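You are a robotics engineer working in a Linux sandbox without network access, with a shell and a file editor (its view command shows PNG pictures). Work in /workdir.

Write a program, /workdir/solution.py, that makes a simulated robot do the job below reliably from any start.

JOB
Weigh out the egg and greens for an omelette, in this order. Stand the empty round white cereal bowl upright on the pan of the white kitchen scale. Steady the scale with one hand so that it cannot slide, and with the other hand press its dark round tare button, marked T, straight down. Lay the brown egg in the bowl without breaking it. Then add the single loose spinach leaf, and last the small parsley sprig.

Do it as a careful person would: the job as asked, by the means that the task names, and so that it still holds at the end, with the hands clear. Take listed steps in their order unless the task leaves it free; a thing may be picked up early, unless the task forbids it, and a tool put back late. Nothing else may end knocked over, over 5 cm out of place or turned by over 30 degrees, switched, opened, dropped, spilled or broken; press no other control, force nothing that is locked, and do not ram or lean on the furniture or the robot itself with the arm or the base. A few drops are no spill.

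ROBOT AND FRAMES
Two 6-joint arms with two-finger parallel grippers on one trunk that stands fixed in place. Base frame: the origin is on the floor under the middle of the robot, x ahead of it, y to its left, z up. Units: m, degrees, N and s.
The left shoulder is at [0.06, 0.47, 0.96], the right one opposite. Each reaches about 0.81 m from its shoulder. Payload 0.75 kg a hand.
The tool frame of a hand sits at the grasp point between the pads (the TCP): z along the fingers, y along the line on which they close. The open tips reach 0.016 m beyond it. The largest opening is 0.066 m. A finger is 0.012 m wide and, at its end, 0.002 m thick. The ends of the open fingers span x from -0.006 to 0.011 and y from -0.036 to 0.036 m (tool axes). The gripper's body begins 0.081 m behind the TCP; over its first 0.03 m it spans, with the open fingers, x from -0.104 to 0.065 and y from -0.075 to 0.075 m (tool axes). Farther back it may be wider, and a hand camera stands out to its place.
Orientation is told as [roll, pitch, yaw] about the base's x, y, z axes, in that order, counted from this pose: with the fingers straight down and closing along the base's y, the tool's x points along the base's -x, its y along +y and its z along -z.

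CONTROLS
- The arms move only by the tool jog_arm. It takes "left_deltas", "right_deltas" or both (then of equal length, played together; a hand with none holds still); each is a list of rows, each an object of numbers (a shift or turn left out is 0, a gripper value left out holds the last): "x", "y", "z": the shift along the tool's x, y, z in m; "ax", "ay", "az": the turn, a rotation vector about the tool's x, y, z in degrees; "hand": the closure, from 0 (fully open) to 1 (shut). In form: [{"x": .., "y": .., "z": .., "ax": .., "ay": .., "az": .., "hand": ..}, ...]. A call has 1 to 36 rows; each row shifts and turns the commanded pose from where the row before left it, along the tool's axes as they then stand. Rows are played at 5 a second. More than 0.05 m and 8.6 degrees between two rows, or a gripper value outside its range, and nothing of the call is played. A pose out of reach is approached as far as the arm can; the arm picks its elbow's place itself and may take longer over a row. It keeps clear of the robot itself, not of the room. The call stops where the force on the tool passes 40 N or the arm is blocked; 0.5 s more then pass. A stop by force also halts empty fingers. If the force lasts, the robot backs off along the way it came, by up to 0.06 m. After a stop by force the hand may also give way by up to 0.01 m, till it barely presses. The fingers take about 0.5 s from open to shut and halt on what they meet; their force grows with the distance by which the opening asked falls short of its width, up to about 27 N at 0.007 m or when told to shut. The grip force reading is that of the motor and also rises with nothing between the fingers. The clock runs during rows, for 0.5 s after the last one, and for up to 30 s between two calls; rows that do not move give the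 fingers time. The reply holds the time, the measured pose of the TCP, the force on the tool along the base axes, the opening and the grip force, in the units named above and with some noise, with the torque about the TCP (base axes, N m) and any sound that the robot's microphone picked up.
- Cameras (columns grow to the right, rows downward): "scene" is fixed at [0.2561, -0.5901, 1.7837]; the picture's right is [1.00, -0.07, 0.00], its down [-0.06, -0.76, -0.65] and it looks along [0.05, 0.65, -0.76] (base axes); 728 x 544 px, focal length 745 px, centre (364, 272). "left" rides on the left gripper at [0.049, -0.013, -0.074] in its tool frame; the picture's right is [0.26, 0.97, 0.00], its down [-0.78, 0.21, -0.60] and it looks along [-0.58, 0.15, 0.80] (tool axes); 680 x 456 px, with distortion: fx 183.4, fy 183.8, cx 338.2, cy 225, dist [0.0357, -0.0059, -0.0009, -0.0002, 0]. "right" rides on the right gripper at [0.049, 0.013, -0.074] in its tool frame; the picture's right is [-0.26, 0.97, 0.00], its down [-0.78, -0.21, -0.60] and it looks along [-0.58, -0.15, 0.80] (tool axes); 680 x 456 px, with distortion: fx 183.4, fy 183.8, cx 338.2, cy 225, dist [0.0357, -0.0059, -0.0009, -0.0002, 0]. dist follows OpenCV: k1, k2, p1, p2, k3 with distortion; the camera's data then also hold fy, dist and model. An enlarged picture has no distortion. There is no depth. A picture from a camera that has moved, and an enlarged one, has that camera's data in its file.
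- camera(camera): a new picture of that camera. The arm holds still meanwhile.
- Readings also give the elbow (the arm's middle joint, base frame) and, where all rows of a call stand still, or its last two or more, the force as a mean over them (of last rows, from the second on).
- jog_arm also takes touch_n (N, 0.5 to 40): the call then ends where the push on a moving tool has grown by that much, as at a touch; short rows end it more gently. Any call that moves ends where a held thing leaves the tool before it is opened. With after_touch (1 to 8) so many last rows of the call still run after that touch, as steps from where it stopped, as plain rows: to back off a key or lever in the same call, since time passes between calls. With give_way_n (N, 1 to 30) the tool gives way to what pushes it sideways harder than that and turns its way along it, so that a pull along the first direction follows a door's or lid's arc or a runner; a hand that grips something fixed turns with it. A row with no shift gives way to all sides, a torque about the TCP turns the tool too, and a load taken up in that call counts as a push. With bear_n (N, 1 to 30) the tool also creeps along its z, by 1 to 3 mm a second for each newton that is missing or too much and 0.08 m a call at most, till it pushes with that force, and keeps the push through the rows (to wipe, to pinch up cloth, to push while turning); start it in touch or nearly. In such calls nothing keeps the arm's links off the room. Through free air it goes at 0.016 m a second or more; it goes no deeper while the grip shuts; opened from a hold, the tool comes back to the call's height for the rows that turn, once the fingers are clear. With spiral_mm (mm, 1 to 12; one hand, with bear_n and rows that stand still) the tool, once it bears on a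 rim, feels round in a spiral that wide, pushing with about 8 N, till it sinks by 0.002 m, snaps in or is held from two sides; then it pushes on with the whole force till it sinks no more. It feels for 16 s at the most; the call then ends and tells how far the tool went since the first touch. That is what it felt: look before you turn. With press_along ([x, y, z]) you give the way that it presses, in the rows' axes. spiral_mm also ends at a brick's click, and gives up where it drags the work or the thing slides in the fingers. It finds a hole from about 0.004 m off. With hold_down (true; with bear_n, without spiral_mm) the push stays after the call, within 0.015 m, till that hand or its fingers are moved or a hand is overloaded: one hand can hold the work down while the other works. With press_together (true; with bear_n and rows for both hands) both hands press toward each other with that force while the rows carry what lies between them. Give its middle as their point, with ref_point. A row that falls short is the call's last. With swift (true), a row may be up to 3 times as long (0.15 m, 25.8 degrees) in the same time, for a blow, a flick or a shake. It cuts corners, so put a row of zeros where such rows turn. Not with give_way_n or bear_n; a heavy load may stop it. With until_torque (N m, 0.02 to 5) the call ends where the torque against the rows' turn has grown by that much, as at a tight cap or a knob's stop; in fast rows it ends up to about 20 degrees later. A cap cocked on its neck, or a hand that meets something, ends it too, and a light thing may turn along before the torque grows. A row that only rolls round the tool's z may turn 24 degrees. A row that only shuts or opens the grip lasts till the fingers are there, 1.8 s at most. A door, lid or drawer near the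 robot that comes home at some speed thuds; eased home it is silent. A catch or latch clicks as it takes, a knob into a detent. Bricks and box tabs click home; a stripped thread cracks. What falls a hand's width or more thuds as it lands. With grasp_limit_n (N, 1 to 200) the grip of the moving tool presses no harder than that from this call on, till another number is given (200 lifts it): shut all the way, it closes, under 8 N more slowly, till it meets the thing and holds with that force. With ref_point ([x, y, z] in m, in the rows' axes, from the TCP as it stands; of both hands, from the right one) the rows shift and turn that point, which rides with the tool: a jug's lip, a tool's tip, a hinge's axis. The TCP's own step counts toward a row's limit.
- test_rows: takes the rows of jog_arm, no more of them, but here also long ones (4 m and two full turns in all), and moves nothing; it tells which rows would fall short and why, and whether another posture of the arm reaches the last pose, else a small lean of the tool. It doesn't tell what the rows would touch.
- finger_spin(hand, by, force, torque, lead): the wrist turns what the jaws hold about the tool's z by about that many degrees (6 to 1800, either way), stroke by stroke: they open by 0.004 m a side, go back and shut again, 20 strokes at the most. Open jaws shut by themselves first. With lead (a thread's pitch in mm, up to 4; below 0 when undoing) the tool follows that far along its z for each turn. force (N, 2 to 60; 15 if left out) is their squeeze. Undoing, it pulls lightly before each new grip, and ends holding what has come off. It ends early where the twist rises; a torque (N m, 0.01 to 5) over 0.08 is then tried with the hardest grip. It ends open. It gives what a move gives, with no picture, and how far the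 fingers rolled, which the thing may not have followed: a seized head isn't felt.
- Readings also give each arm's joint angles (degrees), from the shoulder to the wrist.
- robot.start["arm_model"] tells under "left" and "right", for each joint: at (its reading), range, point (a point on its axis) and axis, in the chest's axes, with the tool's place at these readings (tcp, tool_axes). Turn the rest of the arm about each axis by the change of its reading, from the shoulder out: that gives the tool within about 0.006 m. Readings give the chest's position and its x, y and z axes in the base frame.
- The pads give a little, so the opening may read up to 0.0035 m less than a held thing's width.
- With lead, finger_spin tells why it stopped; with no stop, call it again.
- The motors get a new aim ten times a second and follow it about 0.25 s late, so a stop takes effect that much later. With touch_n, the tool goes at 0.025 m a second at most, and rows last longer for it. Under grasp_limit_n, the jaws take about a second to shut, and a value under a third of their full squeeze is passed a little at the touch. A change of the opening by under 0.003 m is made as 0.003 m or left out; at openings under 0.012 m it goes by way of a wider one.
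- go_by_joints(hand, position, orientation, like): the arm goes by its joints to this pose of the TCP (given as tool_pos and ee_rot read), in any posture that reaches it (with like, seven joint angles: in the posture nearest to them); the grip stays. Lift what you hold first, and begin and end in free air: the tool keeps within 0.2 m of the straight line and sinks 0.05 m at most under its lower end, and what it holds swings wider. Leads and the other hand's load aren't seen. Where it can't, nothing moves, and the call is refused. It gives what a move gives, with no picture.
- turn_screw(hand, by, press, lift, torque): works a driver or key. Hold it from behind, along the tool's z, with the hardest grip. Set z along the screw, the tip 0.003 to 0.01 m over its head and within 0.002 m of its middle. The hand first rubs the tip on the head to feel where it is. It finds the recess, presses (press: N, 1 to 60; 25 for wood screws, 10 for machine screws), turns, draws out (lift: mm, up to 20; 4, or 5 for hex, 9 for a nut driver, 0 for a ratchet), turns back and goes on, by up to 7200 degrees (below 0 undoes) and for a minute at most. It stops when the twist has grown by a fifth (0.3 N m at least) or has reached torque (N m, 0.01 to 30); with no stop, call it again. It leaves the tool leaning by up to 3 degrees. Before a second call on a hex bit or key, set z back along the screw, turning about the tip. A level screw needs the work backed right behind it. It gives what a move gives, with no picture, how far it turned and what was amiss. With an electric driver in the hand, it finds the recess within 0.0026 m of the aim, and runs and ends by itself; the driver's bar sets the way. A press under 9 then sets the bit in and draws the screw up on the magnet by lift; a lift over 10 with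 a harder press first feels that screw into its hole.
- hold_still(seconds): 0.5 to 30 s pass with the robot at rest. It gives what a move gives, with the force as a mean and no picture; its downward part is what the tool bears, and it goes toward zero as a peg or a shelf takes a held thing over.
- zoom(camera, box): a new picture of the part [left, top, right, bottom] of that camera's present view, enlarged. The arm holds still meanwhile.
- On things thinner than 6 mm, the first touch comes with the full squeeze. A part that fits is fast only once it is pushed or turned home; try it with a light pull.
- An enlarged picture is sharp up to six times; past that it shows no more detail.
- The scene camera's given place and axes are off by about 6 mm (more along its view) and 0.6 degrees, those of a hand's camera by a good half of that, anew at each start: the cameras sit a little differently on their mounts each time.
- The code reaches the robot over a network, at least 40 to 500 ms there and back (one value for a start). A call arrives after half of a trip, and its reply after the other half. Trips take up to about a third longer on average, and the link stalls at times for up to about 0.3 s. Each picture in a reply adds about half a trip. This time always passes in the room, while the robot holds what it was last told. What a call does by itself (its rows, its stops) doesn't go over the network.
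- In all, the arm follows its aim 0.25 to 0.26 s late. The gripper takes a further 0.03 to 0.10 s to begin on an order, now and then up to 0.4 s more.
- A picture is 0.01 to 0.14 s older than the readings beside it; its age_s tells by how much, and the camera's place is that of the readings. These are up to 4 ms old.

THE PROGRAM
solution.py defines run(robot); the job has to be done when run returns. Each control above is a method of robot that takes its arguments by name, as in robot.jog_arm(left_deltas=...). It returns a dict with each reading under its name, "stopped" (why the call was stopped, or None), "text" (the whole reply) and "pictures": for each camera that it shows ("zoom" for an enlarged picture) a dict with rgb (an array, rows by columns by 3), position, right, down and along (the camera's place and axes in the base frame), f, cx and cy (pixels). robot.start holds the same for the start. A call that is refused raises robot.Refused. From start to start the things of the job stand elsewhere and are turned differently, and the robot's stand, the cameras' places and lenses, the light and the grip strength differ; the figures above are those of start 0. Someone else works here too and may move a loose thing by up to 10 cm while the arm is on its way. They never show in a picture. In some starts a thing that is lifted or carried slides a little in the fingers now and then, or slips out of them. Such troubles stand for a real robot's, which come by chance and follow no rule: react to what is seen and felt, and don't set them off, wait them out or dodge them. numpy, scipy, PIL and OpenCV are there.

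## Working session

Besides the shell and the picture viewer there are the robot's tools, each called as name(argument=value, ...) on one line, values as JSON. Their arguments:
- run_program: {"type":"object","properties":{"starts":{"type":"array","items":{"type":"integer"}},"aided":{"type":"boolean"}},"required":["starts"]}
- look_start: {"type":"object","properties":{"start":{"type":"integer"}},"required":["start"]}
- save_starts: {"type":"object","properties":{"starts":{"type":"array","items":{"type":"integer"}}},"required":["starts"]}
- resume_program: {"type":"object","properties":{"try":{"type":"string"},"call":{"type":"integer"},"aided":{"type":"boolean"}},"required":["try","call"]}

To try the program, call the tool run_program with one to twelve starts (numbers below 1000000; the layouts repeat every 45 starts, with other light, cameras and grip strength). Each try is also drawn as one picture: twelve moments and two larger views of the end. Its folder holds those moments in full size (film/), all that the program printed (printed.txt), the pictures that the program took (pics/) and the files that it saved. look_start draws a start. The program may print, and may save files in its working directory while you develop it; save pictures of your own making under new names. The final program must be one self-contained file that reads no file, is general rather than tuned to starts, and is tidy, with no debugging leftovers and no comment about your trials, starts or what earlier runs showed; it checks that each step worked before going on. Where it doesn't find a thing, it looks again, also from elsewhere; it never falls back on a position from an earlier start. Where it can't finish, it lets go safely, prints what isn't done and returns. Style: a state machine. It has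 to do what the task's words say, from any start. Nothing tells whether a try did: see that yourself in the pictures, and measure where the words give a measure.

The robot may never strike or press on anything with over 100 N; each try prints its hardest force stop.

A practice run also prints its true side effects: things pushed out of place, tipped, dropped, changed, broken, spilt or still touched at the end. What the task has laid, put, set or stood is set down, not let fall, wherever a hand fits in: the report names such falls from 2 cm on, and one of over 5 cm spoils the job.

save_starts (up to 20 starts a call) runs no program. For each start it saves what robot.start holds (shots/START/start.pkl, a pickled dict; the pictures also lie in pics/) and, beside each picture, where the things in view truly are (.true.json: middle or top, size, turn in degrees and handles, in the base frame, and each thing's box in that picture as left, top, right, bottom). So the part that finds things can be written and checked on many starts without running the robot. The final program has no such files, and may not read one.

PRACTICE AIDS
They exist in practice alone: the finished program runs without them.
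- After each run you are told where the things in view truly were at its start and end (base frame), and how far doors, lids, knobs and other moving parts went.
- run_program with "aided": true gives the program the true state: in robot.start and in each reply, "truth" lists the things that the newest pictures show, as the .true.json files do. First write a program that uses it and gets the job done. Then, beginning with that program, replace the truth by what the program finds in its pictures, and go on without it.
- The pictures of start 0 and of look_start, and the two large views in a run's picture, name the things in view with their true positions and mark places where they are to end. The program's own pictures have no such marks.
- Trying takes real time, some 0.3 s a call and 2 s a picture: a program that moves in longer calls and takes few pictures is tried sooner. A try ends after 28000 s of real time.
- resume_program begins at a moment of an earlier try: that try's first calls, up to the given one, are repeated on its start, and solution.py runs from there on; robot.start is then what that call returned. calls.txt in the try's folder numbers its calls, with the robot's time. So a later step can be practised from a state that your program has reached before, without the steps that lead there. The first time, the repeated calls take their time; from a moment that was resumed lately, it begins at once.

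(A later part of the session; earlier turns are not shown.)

```bash
cd /workdir && ls src dev && wc -l src/*.py && cat src/00_head.py && cat src/30_plan.py
```

```text
dev:
b1.py
b2.py
b3.py
b4.py
b5.py
b6.py
base0.py
bo.py
bo2.py
bowlset.py
c1.py
common.py
drag.py
e1.py
e10.py
e11.py
e12.py
e13.py
e14.py
e15.py
e16.py
e17.py
e2.py
e3.py
e4.py
e5.py
e6.py
e7.py
e8.py
e9.py
egg.py
endframes.py
eo.py
f1.py
fin.py
fits.pkl
force_slide.py
fstat.py
g1.py
g2.py
g3.py
g4.py
kin.py
l1.py
last.py
leaf.py
leafmap.py
leafmap2.py
lib.py
lint.py
m1.py
m2.py
mont.py
p0.py
p1.py
p10.py
p11.py
p12.py
p13.py
p14.py
p15.py
p16.py
p2.py
p20.py
p21.py
p3.py
p4.py
p5.py
p6.py
p7.py
p8.py
p9.py
pg.py
rear.py
rel.py
s1.py
s2.py
s3.py
show.py
slips.py
st.py
st2.py
steady.py
sum.py
t1.py
t2.py
t3.py
t4.py
t5.py
t6.py
t7.py
t8.py
t9.py
tab.py
v1.py
v2.py
view0.py

src:
00_head.py
05_dev.py
10_vision.py
20_arm.py
30_plan.py
40_job.py
  151 src/00_head.py
   46 src/05_dev.py
  489 src/10_vision.py
  322 src/20_arm.py
  440 src/30_plan.py
  598 src/40_job.py
 2046 total
"""Weigh out an egg, a spinach leaf and a parsley sprig in a tared bowl.

The scene camera finds the things. Each arm is calibrated against the scale with its own camera,
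which then guides every grasp. A state machine works through the steps and checks each of them.
Lengths are in metres and angles in radians unless a name says otherwise.
"""
from dataclasses import dataclass, replace
from enum import Enum, auto
from functools import lru_cache, partial
from itertools import chain, product

import cv2
import numpy as np
from scipy import ndimage
from scipy.optimize import least_squares
from scipy.spatial import ConvexHull
from scipy.spatial.distance import cdist
from scipy.spatial.transform import Rotation

# ---------------------------------------------------------------- the things

COUNTER = 0.900
WORK_AREA = np.array([[0.17, -0.52], [0.74, 0.56]])

SCALE_TOP = COUNTER + 0.018
SCALE_HALF = np.array([0.110, 0.085])
SCALE_SLAB = 0.0058
# Places on the scale's face: u runs from its middle toward the display, v toward the button's side.
PAN = np.array([-0.018, 0.0])
PAN_HALF = np.array([0.070, 0.073])
BUTTON = np.array([0.0865, 0.055])
BUTTON_RADIUS = 0.009
BUTTON_TOP = SCALE_TOP + 0.003
DISPLAY = np.array([0.087, 0.0])
DISPLAY_HALF = np.array([0.012, 0.030])

BOWL_HEIGHT = 0.068
RIM_RADIUS = 0.074
FOOT_RADIUS = 0.030
BOWL_FLOOR = 0.008
# The middle of the bowl's wall as radius and height above the foot, from the floor to the rim.
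BOWL_WALL = np.array([[0.0, 0.0045], [0.030, 0.0045], [0.039, 0.010], [0.050, 0.019], [0.060, 0.0295],
                      [0.066, 0.040], [0.070, 0.052], [0.073, 0.065]])
WALL_HALF = 0.0035


@dataclass(frozen=True)
class Food:
    name: str
    middle: float        # height of its middle over what it lies on
    half_height: float
    heaped: float        # how high over the bowl's floor it comes to lie on what is there before it
    area: float          # as seen from above
    bite: float          # how far the fingertips reach past its middle
    squeeze: float       # N
    turn_cost: float     # of gripping it a radian off square
    lean_cost: float     # of the fingers leaning by a radian
    tilt_cost: float     # of one fingertip standing a radian higher than the other
    grips: tuple         # where along its longer side it may be taken


EGG = Food("egg", 0.020, 0.021, 0.0, 0.00178, 0.012, 8.0, 1.6, 4.0, 12.0, (0.0,))
SPINACH = Food("spinach leaf", 0.005, 0.004, 0.016, 0.00165, 0.003, 2.5, 12.0, 45.0, 200.0, (0.0,))
PARSLEY = Food("parsley sprig", 0.019, 0.015, 0.024, 0.00190, 0.013, 4.5, 4.0, 4.0, 15.0,
               (-0.024, -0.016, -0.008, 0.0, 0.008, 0.016, 0.024))
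FOODS = (EGG, SPINACH, PARSLEY)

# ---------------------------------------------------------------- the robot

SHOULDERS = {"left": np.array([0.06, 0.47, 0.96]), "right": np.array([0.06, -0.47, 0.96])}
SHOULDER, ELBOW, PITCH = 1, 2, 4
UPPER_ARM = np.array([0.06, 0.0, 0.30])
FOREARM = 0.30
HAND = 0.20
TIP = 0.016
TIP_MIDDLE = 0.0025
TIP_HALF_WIDTH = 0.006
FULL_OPENING = 0.066
FULL_SQUEEZE = 200.0
CAMERA = np.array([0.049, 0.0, -0.074])
FINGERS_DOWN = np.diag([-1.0, 1.0, -1.0])

# ---------------------------------------------------------------- geometry

UP = np.array([0.0, 0.0, 1.0])


def rot_x(angle):
    c, s = np.cos(angle), np.sin(angle)
    return np.array([[1.0, 0.0, 0.0], [0.0, c, -s], [0.0, s, c]])


def rot_y(angle):
    c, s = np.cos(angle), np.sin(angle)
    return np.array([[c, 0.0, s], [0.0, 1.0, 0.0], [-s, 0.0, c]])


def rot_z(angle):
    c, s = np.cos(angle), np.sin(angle)
    return np.array([[c, -s, 0.0], [s, c, 0.0], [0.0, 0.0, 1.0]])


def turn(vector):
    return Rotation.from_rotvec(vector).as_matrix()


def turn_of(matrix):
    return Rotation.from_matrix(matrix).as_rotvec()


def heading(angle):
    return np.stack([np.cos(angle), np.sin(angle)], -1)


def bearing(vector):
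    return np.arctan2(vector[1], vector[0])


def wrap(angle):
    return (angle + np.pi) % (2 * np.pi) - np.pi


def at(xy, z):
    """The point or points xy at height z."""
    xy = np.asarray(xy, float)[..., :2]
    return np.concatenate([xy, np.broadcast_to(z, xy.shape[:-1])[..., None]], -1)


def norm(vector):
    return np.linalg.norm(vector, axis=-1)


def degrees(low, high, step):
    """Angles from low to high degrees, in radians."""
    return np.radians(np.arange(low, high + step / 2, step))


def rings(*radii, count=8):
    """The origin and points on circles about it."""
    spokes = heading(np.arange(count) * 2 * np.pi / count)
    return np.vstack([np.zeros((1, 2))] + [radius * spokes for radius in radii])


def closure(opening):
    return float(np.clip(1 - opening / FULL_OPENING, 0, 1))


class Setback(Exception):
    """A step did not go as planned."""


# ---------------------------------------------------------------- room for the hand

# Rail, motor, camera and wrist of the gripper, in tool axes.
GRIPPER_BOXES = (((-0.030, -0.075, -0.101), (0.030, 0.075, -0.073)),
                 ((-0.115, -0.027, -0.134), (-0.050, 0.027, -0.083)),
                 ((0.038, -0.030, -0.094), (0.065, 0.030, -0.069)),
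                 ((-0.030, -0.030, -0.230), (0.030, 0.030, -0.110)))
ROOMY = 0.012
RELAY_COST = 6.0
WORST_COST = 40.0


def box_surface(low, high, spacing):
    ticks = [np.linspace(a, b, int(np.ceil((b - a) / spacing)) + 1) for a, b in zip(low, high)]
    points = np.stack(np.meshgrid(*ticks), -1).reshape(-1, len(low))
    return points[np.any((points == low) | (points == high), 1)]


@lru_cache(maxsize=None)
def gripper_surface(opening_mm, spacing=0.007):
    """Points on the gripper, in tool axes."""
    parts = [box_surface(low, high, 1.3 * spacing) for low, high in GRIPPER_BOXES]
    for back in np.arange(0.0, 0.086, 0.7 * spacing):
        middle = np.interp(back, [0.0, 0.06], [TIP_MIDDLE, 0.0])
        half = np.interp(back, [0.0, 0.03, 0.06], [TIP_HALF_WIDTH, 0.016, 0.028])
        thick = np.interp(back, [0.0, 0.02, 0.046, 0.06], [0.003, 0.011, 0.022, 0.026])
        section = box_surface((middle - half, 0.0), (middle + half, thick), spacing) + [0.0, opening_mm / 2000]
        parts += [at(section * [1, side], TIP - back) for side in (-1, 1)]
    return np.vstack(parts)


@lru_cache(maxsize=None)
def wall_distances():
    """Distance from the bowl's wall for each millimetre of radius and height."""
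    wall = np.vstack([np.linspace(a, b, 12) for a, b in zip(BOWL_WALL, BOWL_WALL[1:])])
    grid = np.stack(np.meshgrid(*[np.arange(140) * 0.001] * 2, indexing="ij"), -1)
    return norm(grid[:, :, None] - wall).min(-1) - WALL_HALF


def bowl_balls(foot):
    spokes = heading(degrees(0, 345, 15))
    return np.vstack([np.c_[foot + at(radius * spokes, z), np.full(len(spokes), 0.005)] for radius, z in BOWL_WALL[1:]])


def arm_balls(arm, pose, opening=0.0):
    """Balls that cover an arm's gripper and forearm at the pose, with room to spare."""
    elbow, wrist, _ = arm_points(arm.side, arm.joints_for(pose))
    hand = pose.carry(gripper_surface(round(1000 * opening), 0.022))
    return np.vstack([np.c_[hand, np.full(len(hand), 0.02)], np.c_[np.linspace(wrist, elbow, 8), np.full(8, 0.06)]])


def in_hand(pose, balls):
    return np.c_[pose.local(balls[:, :3]), balls[:, 3]]


def lowest_tip(axes):
    """The point of the shut fingertips, in tool axes, that first meets a level surface."""
    corners = np.array([[TIP_MIDDLE + x * TIP_HALF_WIDTH, y * 0.002, TIP] for x, y in product((-1, 1), repeat=2)])
    heights = corners @ axes[2]
    return np.average(corners, 0, np.exp((heights.min() - heights) / 0.0007))


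@dataclass
class Room:
    """What stands on the counter.

    The fingertips may touch whatever is no higher than floor. The bowl counts as larger by berth.
    """
    scale: Scale
    bowl: np.ndarray
    balls: np.ndarray
    floor: float = COUNTER
    berth: float = 0.0

    def also(self, balls):
        return replace(self, balls=np.vstack([self.balls, balls]))

    def distance(self, points, tips=False):
        beyond = np.concatenate([np.abs(self.scale.local(points)) - SCALE_HALF, points[..., 2:] - SCALE_TOP], -1)
        scale = norm(np.maximum(beyond, 0)) + np.minimum(beyond.max(-1), 0)
        distance = np.minimum(points[..., 2] - COUNTER + tips, scale + tips * (self.floor >= SCALE_TOP))
        if self.bowl is not None:
            offset = points - self.bowl
            radius, height = np.clip(np.rint([1000 * norm(offset[..., :2]), 1000 * offset[..., 2]]), 0, 139).astype(int)
            distance = np.minimum(distance, wall_distances()[radius, height] - self.berth)
        if len(self.balls):
            flat = points.reshape(-1, 3)
            gaps = (cdist(flat, self.balls[:, :3]) - self.balls[:, 3]).min(1)
            distance = np.minimum(distance, gaps.reshape(distance.shape))
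        return distance

    def gap(self, balls, tips=False):
        return np.min(self.distance(balls[..., :3], tips) - balls[..., 3], -1)

    def clearance(self, pose, opening, touching=True):
        local = gripper_surface(round(1000 * opening), 0.007 if touching else 0.012)
        points = pose.carry(local)
        top = max(SCALE_TOP + BOWL_HEIGHT, np.max(self.balls[:, 2] + self.balls[:, 3], initial=0.0))
        near = points[:, 2] < top + 0.04
        return np.min(self.distance(points[near], touching & (local[near, 2] > TIP - 0.025)), initial=0.04)

    def crowding(self, pose, opening):
        """The cost of coming down to the pose so near to other things."""
        least = ROOMY
        for height in (0.0, 0.02, 0.045):
            least = min(least, self.clearance(pose.shifted(height * UP), opening))
            if least < 0.001:
                return np.inf
        return ((ROOMY - least) / 0.005) ** 2


# ---------------------------------------------------------------- choosing poses

@dataclass
class Choice:
    """A pose for an arm, the opening with which it goes there, and what speaks against it."""
    cost: float
    arm: Arm = None
    pose: Pose = None
    opening: float = 0.0
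    detail: object = None

    def __bool__(self):
        return bool(self.cost < WORST_COST)


def cheapest(choices):
    return min(choices, key=lambda choice: choice.cost, default=Choice(np.inf))


def strain(arm, points, axes, laden=False):
    """The cost of stretching the arm to the poses."""
    stretch = norm(points - HAND * axes[..., 2] - arm.shoulder - arm.shift)
    easy, unit, most = (0.555, 0.011, 0.587) if laden else (0.56, 0.02, 0.605)
    return np.where(stretch < most, (np.maximum(stretch - easy, 0) / unit) ** 2.5, np.inf)


def choose(arm, room, points, axes, costs, openings, further=None, laden=False):
    """The cheapest pose that the arm reaches with room for its hand; its detail is its index."""
    costs = costs + strain(arm, points, axes, laden)
    openings = np.broadcast_to(openings, costs.shape)
    best = Choice(WORST_COST)
    for k in np.argsort(costs):
        if costs[k] >= best.cost - 0.05:
            break
        pose = Pose(points[k], axes[k])
        if not arm.reaches(pose):
            continue
        cost = costs[k] + room.crowding(pose, openings[k])
        if further and cost < best.cost:
            cost += further(k, pose)
        if cost < best.cost:
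            best = Choice(cost, arm, pose, float(openings[k]), k)
    return best


def stances(outward, spins, leans, swerves=(0.0,)):
    """Tool axes that lean about the bearing outward and are spun about the fingers; and their three angles."""
    angles = [(spin, lean, swerve) for spin, lean, swerve in product(spins, leans, swerves) if lean or not swerve]
    axes = [tool_axes(outward + swerve + spin, lean, outward + swerve) for spin, lean, swerve in angles]
    return np.array(axes), *np.transpose(angles)


def plan_touch(arm, room, points, costs, lean_scale, grain, further=None):
    """A pose in which the shut fingertips come down on one of the points; its detail is that one's index."""
    axes, spins, leans, swerves = stances(arm.outward(points[0]), degrees(-120, 120, 30 * grain),
                                          degrees(0, 56, 4 * grain), degrees(-60, 60, 15 * grain))
    tips = np.array([a @ lowest_tip(a) for a in axes])
    costs = np.add.outer(costs, (leans / lean_scale) ** 2 + 0.15 * spins ** 2 + 0.3 * swerves ** 2)
    best = choose(arm, replace(room, floor=SCALE_TOP, berth=0.004), (points[:, None] - tips).reshape(-1, 3),
                  np.tile(axes, (len(points), 1, 1)), costs.ravel(), 0.0, further)
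    return replace(best, detail=best.detail // len(axes)) if best else best


# Places on the scale's casing, off its pan, for the steadying hand; and what speaks against each.
STEADY_PLACES = np.array([[0.090, -0.064], [0.072, -0.068], [-0.105, 0.052], [-0.105, -0.052], [-0.105, 0.0]])
STEADY_COSTS = np.array([0.0, 0.3, 3.0, 3.0, 3.5])


def plan_press(arm, room):
    return plan_touch(arm, room, at(room.scale.place(BUTTON), BUTTON_TOP)[None], np.zeros(1), np.radians(16), 1)


def plan_tare(arms, room, steady_costs):
    """The pressing arm's pose, with the steadying arm's as its detail."""
    places = at(room.scale.place(STEADY_PLACES), SCALE_TOP)
    plans = []
    for presser, holder in (arms, arms[::-1]):
        press = plan_press(presser, room)
        if press.cost < cheapest(plans).cost and press:
            beside = room.also(arm_balls(presser, press.pose))
            steady = plan_touch(holder, beside, places, steady_costs, np.radians(35), 2)
            plans.append(replace(press, cost=press.cost + steady.cost, detail=steady))
    return cheapest(plans)


def plan_food_grasp(arm, room, food, seen, bias=0.0):
    """A grasp across the food; its detail is the width that the fingers should find."""
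    options, middle = [], seen.xy
    if food is SPINACH:
        # The leaf's edges give the best hold a little toward its stalk.
        spread = (seen.outline - middle) @ heading(seen.angle)
        middle = middle + np.clip(spread.min() + spread.max(), -0.0045, 0.0045) * heading(seen.angle)
    offsets = seen.outline - middle
    tilts = [tilt for tilt in degrees(-24, 24, 8) if food.tilt_cost * tilt ** 2 < 5]
    for swing, place in product(degrees(-90, 80, 10), food.grips):
        along, across = heading(seen.angle + swing), heading(seen.angle + swing + np.pi / 2)
        strip = offsets[np.abs(offsets @ along - place) < 0.009] @ across
        cost = food.turn_cost * swing ** 2 + (place / 0.025) ** 2
        if len(strip) < 20 or np.ptp(strip) > 0.058 or cost > 8:
            continue
        width = np.ptp(strip)
        grip = at(middle + place * along + (strip.min() + strip.max()) / 2 * across, seen.floor + food.middle)
        cost += (max(width - 0.043, 0) / 0.008) ** 2 + (max(0.026 - width, 0) / 0.005) ** 2
        for facing in (seen.angle + swing, seen.angle + swing + np.pi):
            spin = wrap(facing - arm.outward(seen.xy))
            for lean, tilt in product(degrees(-45, 45, 7.5), tilts):
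                axes = rot_z(facing) @ rot_x(tilt + bias) @ rot_y(-lean) @ FINGERS_DOWN
                if food is SPINACH:
                    # Only the lowest part of the fingertips gets hold of the leaf's edge.
                    point = at(grip, seen.floor) - axes @ lowest_tip(axes) - 0.006 * at(axes[:, 2], 0.0)
                else:
                    point = grip - axes @ [TIP_MIDDLE, 0.0, TIP - food.bite]
                opening = min(width + 0.022, FULL_OPENING)
                tip_drop = axes[2] @ [TIP_MIDDLE, 0.0, TIP] - np.abs(axes[2, :2]) @ [TIP_HALF_WIDTH, opening / 2]
                point[2] = max(point[2], seen.floor + 0.001 - tip_drop)
                leaning = min(food.lean_cost * lean ** 2, 12 + 4 * lean ** 2)
                awkward = leaning + food.tilt_cost * tilt ** 2 + 0.05 * spin ** 4
                options.append((point, axes, cost + awkward, opening, width))
    if not options:
        return Choice(np.inf)
    points, axes, costs, openings, widths = map(np.array, zip(*options))
    best = choose(arm, replace(room, floor=seen.floor), points, axes, costs, openings)
    return replace(best, detail=widths[best.detail]) if best else best


RIM_GRIP = np.array([0.0693, 0.053])
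RIM_LEAN = np.radians(16)
RIM_SAG = np.radians(6)
RIM_OPENING = 0.042


def rim_pose(arm, foot, inward, lean):
    """Fingers astride the bowl's wall, at the place from which its middle lies toward the bearing inward."""
    sideways = -np.pi / 2 if arm.side == "left" else np.pi / 2
    axes = tool_axes(inward + sideways, lean, inward)
    return Pose(foot + at(-RIM_GRIP[0] * heading(inward), RIM_GRIP[1]) - TIP_MIDDLE * axes[:, 0], axes)


def plan_rim(arm, room, feet, costs, lean, further=None):
    """A hold on the rim of the bowl standing at one of the feet; its detail is that foot."""
    swerves = degrees(-60, 60, 15)
    poses = [rim_pose(arm, foot, arm.outward(foot) + swerve, lean) for foot in feet for swerve in swerves]
    best = choose(arm, replace(room, bowl=None), np.array([pose.point for pose in poses]),
                  np.array([pose.axes for pose in poses]), np.add.outer(costs, swerves ** 2).ravel(), RIM_OPENING,
                  further and (lambda k, _: further(k // len(swerves))), laden=True)
    return replace(best, detail=feet[best.detail // len(swerves)]) if best else best


def plan_release(arm, room, food, load, opening):
    """Where in the bowl to let go of the food, whose balls load gives in tool axes: as low as it goes."""
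    outward = arm.outward(room.bowl)
    axes, spins, leans, _ = stances(outward, degrees(-150, 150, 30), degrees(0, 54, 6))
    offsets = (rings(0.006, 0.011, 0.016) if food is EGG else rings(0.010, 0.020, 0.030)) @ rot_z(outward)[:2, :2].T
    middle = np.average(load[:, :3], 0, load[:, 3] ** 2)
    middles = np.repeat(room.bowl + at(offsets, BOWL_HEIGHT + 0.05), len(axes), 0)
    axes = np.tile(axes, (len(offsets), 1, 1))
    costs = np.tile(2 * leans ** 2 + 0.1 * spins ** 2, len(offsets))
    near = np.isfinite(strain(arm, at(middles, room.bowl[2] + 0.02) - axes @ middle, axes))
    middles, axes, costs = middles[near], axes[near], costs[near]
    if not len(costs):
        return Choice(np.inf)
    spread = np.einsum("nij,bj->nbi", axes, load[:, :3] - middle)
    inside = replace(room, balls=room.balls[norm(room.balls[:, :2] - room.bowl[:2]) < RIM_RADIUS])
    for _ in range(10):
        middles[:, 2] -= np.maximum((inside.distance(middles[:, None] + spread) - load[:, 3]).min(1), 0)
    if food is EGG:
        # At the far side of the bowl's floor, where it leaves room for the greens.
        costs = costs + np.minimum((norm(middles[:, :2] - room.bowl[:2] - 0.016 * heading(outward)) / 0.009) ** 2, 3.0)
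    lifts = np.array([0.0, 0.003, 0.007] if food is EGG else [0.0, 0.005, 0.010, 0.016])
    middles = (middles + lifts[:, None, None] * UP).reshape(-1, 3)
    axes, costs = np.tile(axes, (len(lifts), 1, 1)), np.add.outer(300 * lifts, costs).ravel()
    height = np.maximum(middles[:, 2] - room.bowl[2] - BOWL_FLOOR - food.middle, 0)
    costs += (height / (0.005 if food is EGG else 0.011)) ** 2
    return choose(arm, room, middles - axes @ middle, axes, costs, opening)


def reach_cost(arm, bowl):
    """Roughly what it costs the arm to lay something in the bowl; far out, its leaning hand meets the rim."""
    distance = arm.distance(bowl)
    return (max(distance - 0.565, 0) / 0.03) ** 2 + (max(distance - 0.622, 0) / 0.008) ** 2


def plan_bowl_on_pan(arm, arms, room, foods):
    """The bowl on the pan, as near its middle as reaching it, the button and its inside allows."""
    offsets = rings(0.011, 0.022, 0.033, count=12)
    feet = at(room.scale.place(PAN) + offsets, SCALE_TOP)
    costs = (norm(offsets) / 0.012) ** 2 + 12 * (norm(offsets) > 0.025)
    for k, foot in enumerate(feet):
        handed_on = RELAY_COST + min(reach_cost(other, foot) for other in arms)
        for seen in foods:
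            direct = min(reach_cost(other, foot) + (max(other.distance(seen.xy) - 0.57, 0) / 0.04) ** 2
                         for other in arms)
            costs[k] += 0.6 * min(direct, handed_on)

    @lru_cache(maxsize=None)
    def pressing(k):
        return min(min(plan_press(other, replace(room, bowl=feet[k])).cost for other in arms), 20)

    return plan_rim(arm, room, feet, costs - costs.min(), RIM_LEAN + RIM_SAG, pressing)


def taring_cost(arms, room, foods):
    """What it will cost to tare the scale once the bowl stands on it."""
    bowl = cheapest(plan_bowl_on_pan(arm, arms, room, foods) for arm in arms)
    tare = bowl and plan_tare(arms, replace(room, bowl=bowl.detail), STEADY_COSTS)
    return min(tare.cost, WORST_COST)


def spots_within(hull, margin):
    grid = np.stack(np.meshgrid(np.arange(*WORK_AREA[:, 0], 0.015), np.arange(-0.25, 0.25, 0.015)), -1).reshape(-1, 2)
    return grid[np.all(grid @ hull.equations[:, :2].T + hull.equations[:, 2] < -margin, 1)]


def plan_bowl_relay(giver, taker, room, hull):
    """A place on the counter or the scale from which the other arm can take the bowl on."""
    spots = spots_within(hull, FOOT_RADIUS)
    on_scale = np.all(np.abs(room.scale.local(spots) - PAN) < PAN_HALF - FOOT_RADIUS + 0.006, 1)
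    feet, costs = [], []
    for foot in at(spots, np.where(on_scale, SCALE_TOP, COUNTER))[taker.distance(spots) < 0.69]:
        gap = replace(room, bowl=None, floor=foot[2]).gap(bowl_balls(foot), True)
        if gap > 0.004:
            feet.append(foot)
            costs.append((max(0.02 - gap, 0) / 0.008) ** 2)
    if not feet:
        return Choice(np.inf)

    @lru_cache(maxsize=None)
    def taking(k):
        # The bowl may come to stand a little farther off than planned.
        foot = feet[k] + at(0.008 * heading(taker.outward(feet[k])), 0.0)
        return plan_rim(taker, room, foot[None], np.zeros(1), RIM_LEAN).cost

    return plan_rim(giver, room, np.array(feet), np.array(costs), RIM_LEAN + RIM_SAG, taking)


def plan_food_relay(grasp, taker, room, food, seen, hull):
    """A place on the counter from which the other arm can take the food on; its detail is the food lying there."""
    options = []
    for xy, angle in product(spots_within(hull, 0.022), degrees(-150, 180, 30)):
        far = max(taker.distance(xy) - 0.55, 0)
        if far < 0.13 and grasp.arm.distance(xy) < 0.7:
            askew = np.sin(seen.angle + angle - taker.outward(xy)) ** 2
            cost = food.lean_cost * (far / 0.15) ** 2 + 15 * far * askew * food.turn_cost + 0.1 * angle ** 2
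            point = at(xy, COUNTER) + rot_z(angle) @ (grasp.pose.point - at(seen.xy, seen.floor))
            options.append((point, rot_z(angle) @ grasp.pose.axes, cost, np.r_[xy, angle]))
    if not options:
        return Choice(np.inf)
    points, axes, costs, places = map(np.array, zip(*options))

    def laid(k):
        return seen.moved(places[k, :2], places[k, 2], COUNTER)

    def hemmed_in(k, _):
        gap = room.gap(laid(k).balls, True)
        return (max(0.03 - gap, 0) / 0.012) ** 2 if gap > 0.005 else np.inf

    best = choose(grasp.arm, room, points, axes, costs, grasp.opening, hemmed_in)
    if not best:
        return best
    taken = plan_food_grasp(taker, room, food, laid(best.detail))
    return replace(best, cost=0.5 * best.cost + taken.cost, detail=laid(best.detail))


# ---------------------------------------------------------------- bringing the button within reach

# How far the scale may be shifted and turned from where it stood.
SCALE_LEEWAY = np.array([0.043, np.radians(25)])
# How far from the scale's middle the counter's friction acts on it.
SCALE_FOOTING = 0.094


def displacement(before, after):
    return np.r_[after.xy - before.xy, wrap(after.angle - before.angle)]


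def leeway_used(shoved):
    return np.max([norm(shoved[:2]), abs(shoved[2])] / SCALE_LEEWAY)


def plan_shove(arms, room, foods, shoved):
    """The push on the scale's side after which it is easiest to tare; its detail is the fingertips' way."""
    things = room.balls if room.bowl is None else np.vstack([room.balls, bowl_balls(room.bowl)])
    plans = []
    for place, outward in zip(*box_edges(np.zeros(2), SCALE_HALF, 0.028, 0.055)):
        curl, scale = (place[1] * outward[0] - place[0] * outward[1]) / SCALE_FOOTING ** 2, room.scale
        while leeway_used(shoved + displacement(room.scale, scale)) < 1:
            scale = Scale(scale.place(-0.001 * outward), scale.angle + 0.001 * curl)
        if scale is room.scale or np.any(np.all(np.abs(scale.local(things)) < SCALE_HALF + 0.015, 1)):
            continue
        after = replace(room, scale=scale)
        start = at(room.scale.place(place + 0.016 * outward), COUNTER + 0.005)
        way = at(scale.place(place), start[2]) - start

        def ending(arm, _, pose):
            pose = pose.shifted(way)
            return strain(arm, pose.point, pose.axes) + replace(after, floor=SCALE_TOP).crowding(pose, 0.0)

        push = cheapest(plan_touch(arm, room, start[None], np.zeros(1), np.radians(35), 2, partial(ending, arm))
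                        for arm in arms)
        if push:
            plans.append(replace(push, cost=0.3 * push.cost + taring_cost(arms, after, foods), detail=way))
            trace("shove", place, scale, dev_say(push), plans[-1].cost)
    return cheapest(plans)


# ---------------------------------------------------------------- ways through the air

def travel(arm, end, room, load=None, opening=None, step=0.028):
    """Take the arm to the joint position end, rising over whatever is in the way of its hand or its load."""
    leaving, arriving = arm.folded(arm.joints), arm.folded(end)[::-1]
    if norm(end - arm.joints) < np.radians(6):
        leaving, arriving = [arm.joints], [end]
    way = np.linspace(leaving[-1], arriving[0], 17)
    heights = np.array([arm.pose_at(joints).point[2] for joints in way])
    lifts = np.maximum(np.linspace(heights[0], heights[-1], len(way)) - heights, 0)
    width = max(arm.opening, opening or 0.0)

    def free(joints):
        pose = arm.pose_at(joints)
        return (room.clearance(pose, width, False) > 0.024
                and (load is None or room.gap(np.c_[pose.carry(load[:, :3]), load[:, 3]]) > 0.028))

    for k, joints in enumerate(way):
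        while lifts[k] < 0.16 and not free(arm.raised(joints, lifts[k])):
            lifts[k] += 0.01
    lifts = ndimage.uniform_filter1d(ndimage.maximum_filter1d(lifts, 5), 3)
    middle = [way[0]] + [arm.raised(joints, lift) for joints, lift in zip(way, lifts)] + [way[-1]]
    legs = list(zip(leaving, leaving[1:])) + [middle] + list(zip(arriving, arriving[1:]))
    arm.follow([joints for leg in legs for joints in arm.paced(leg, step)], opening)
```

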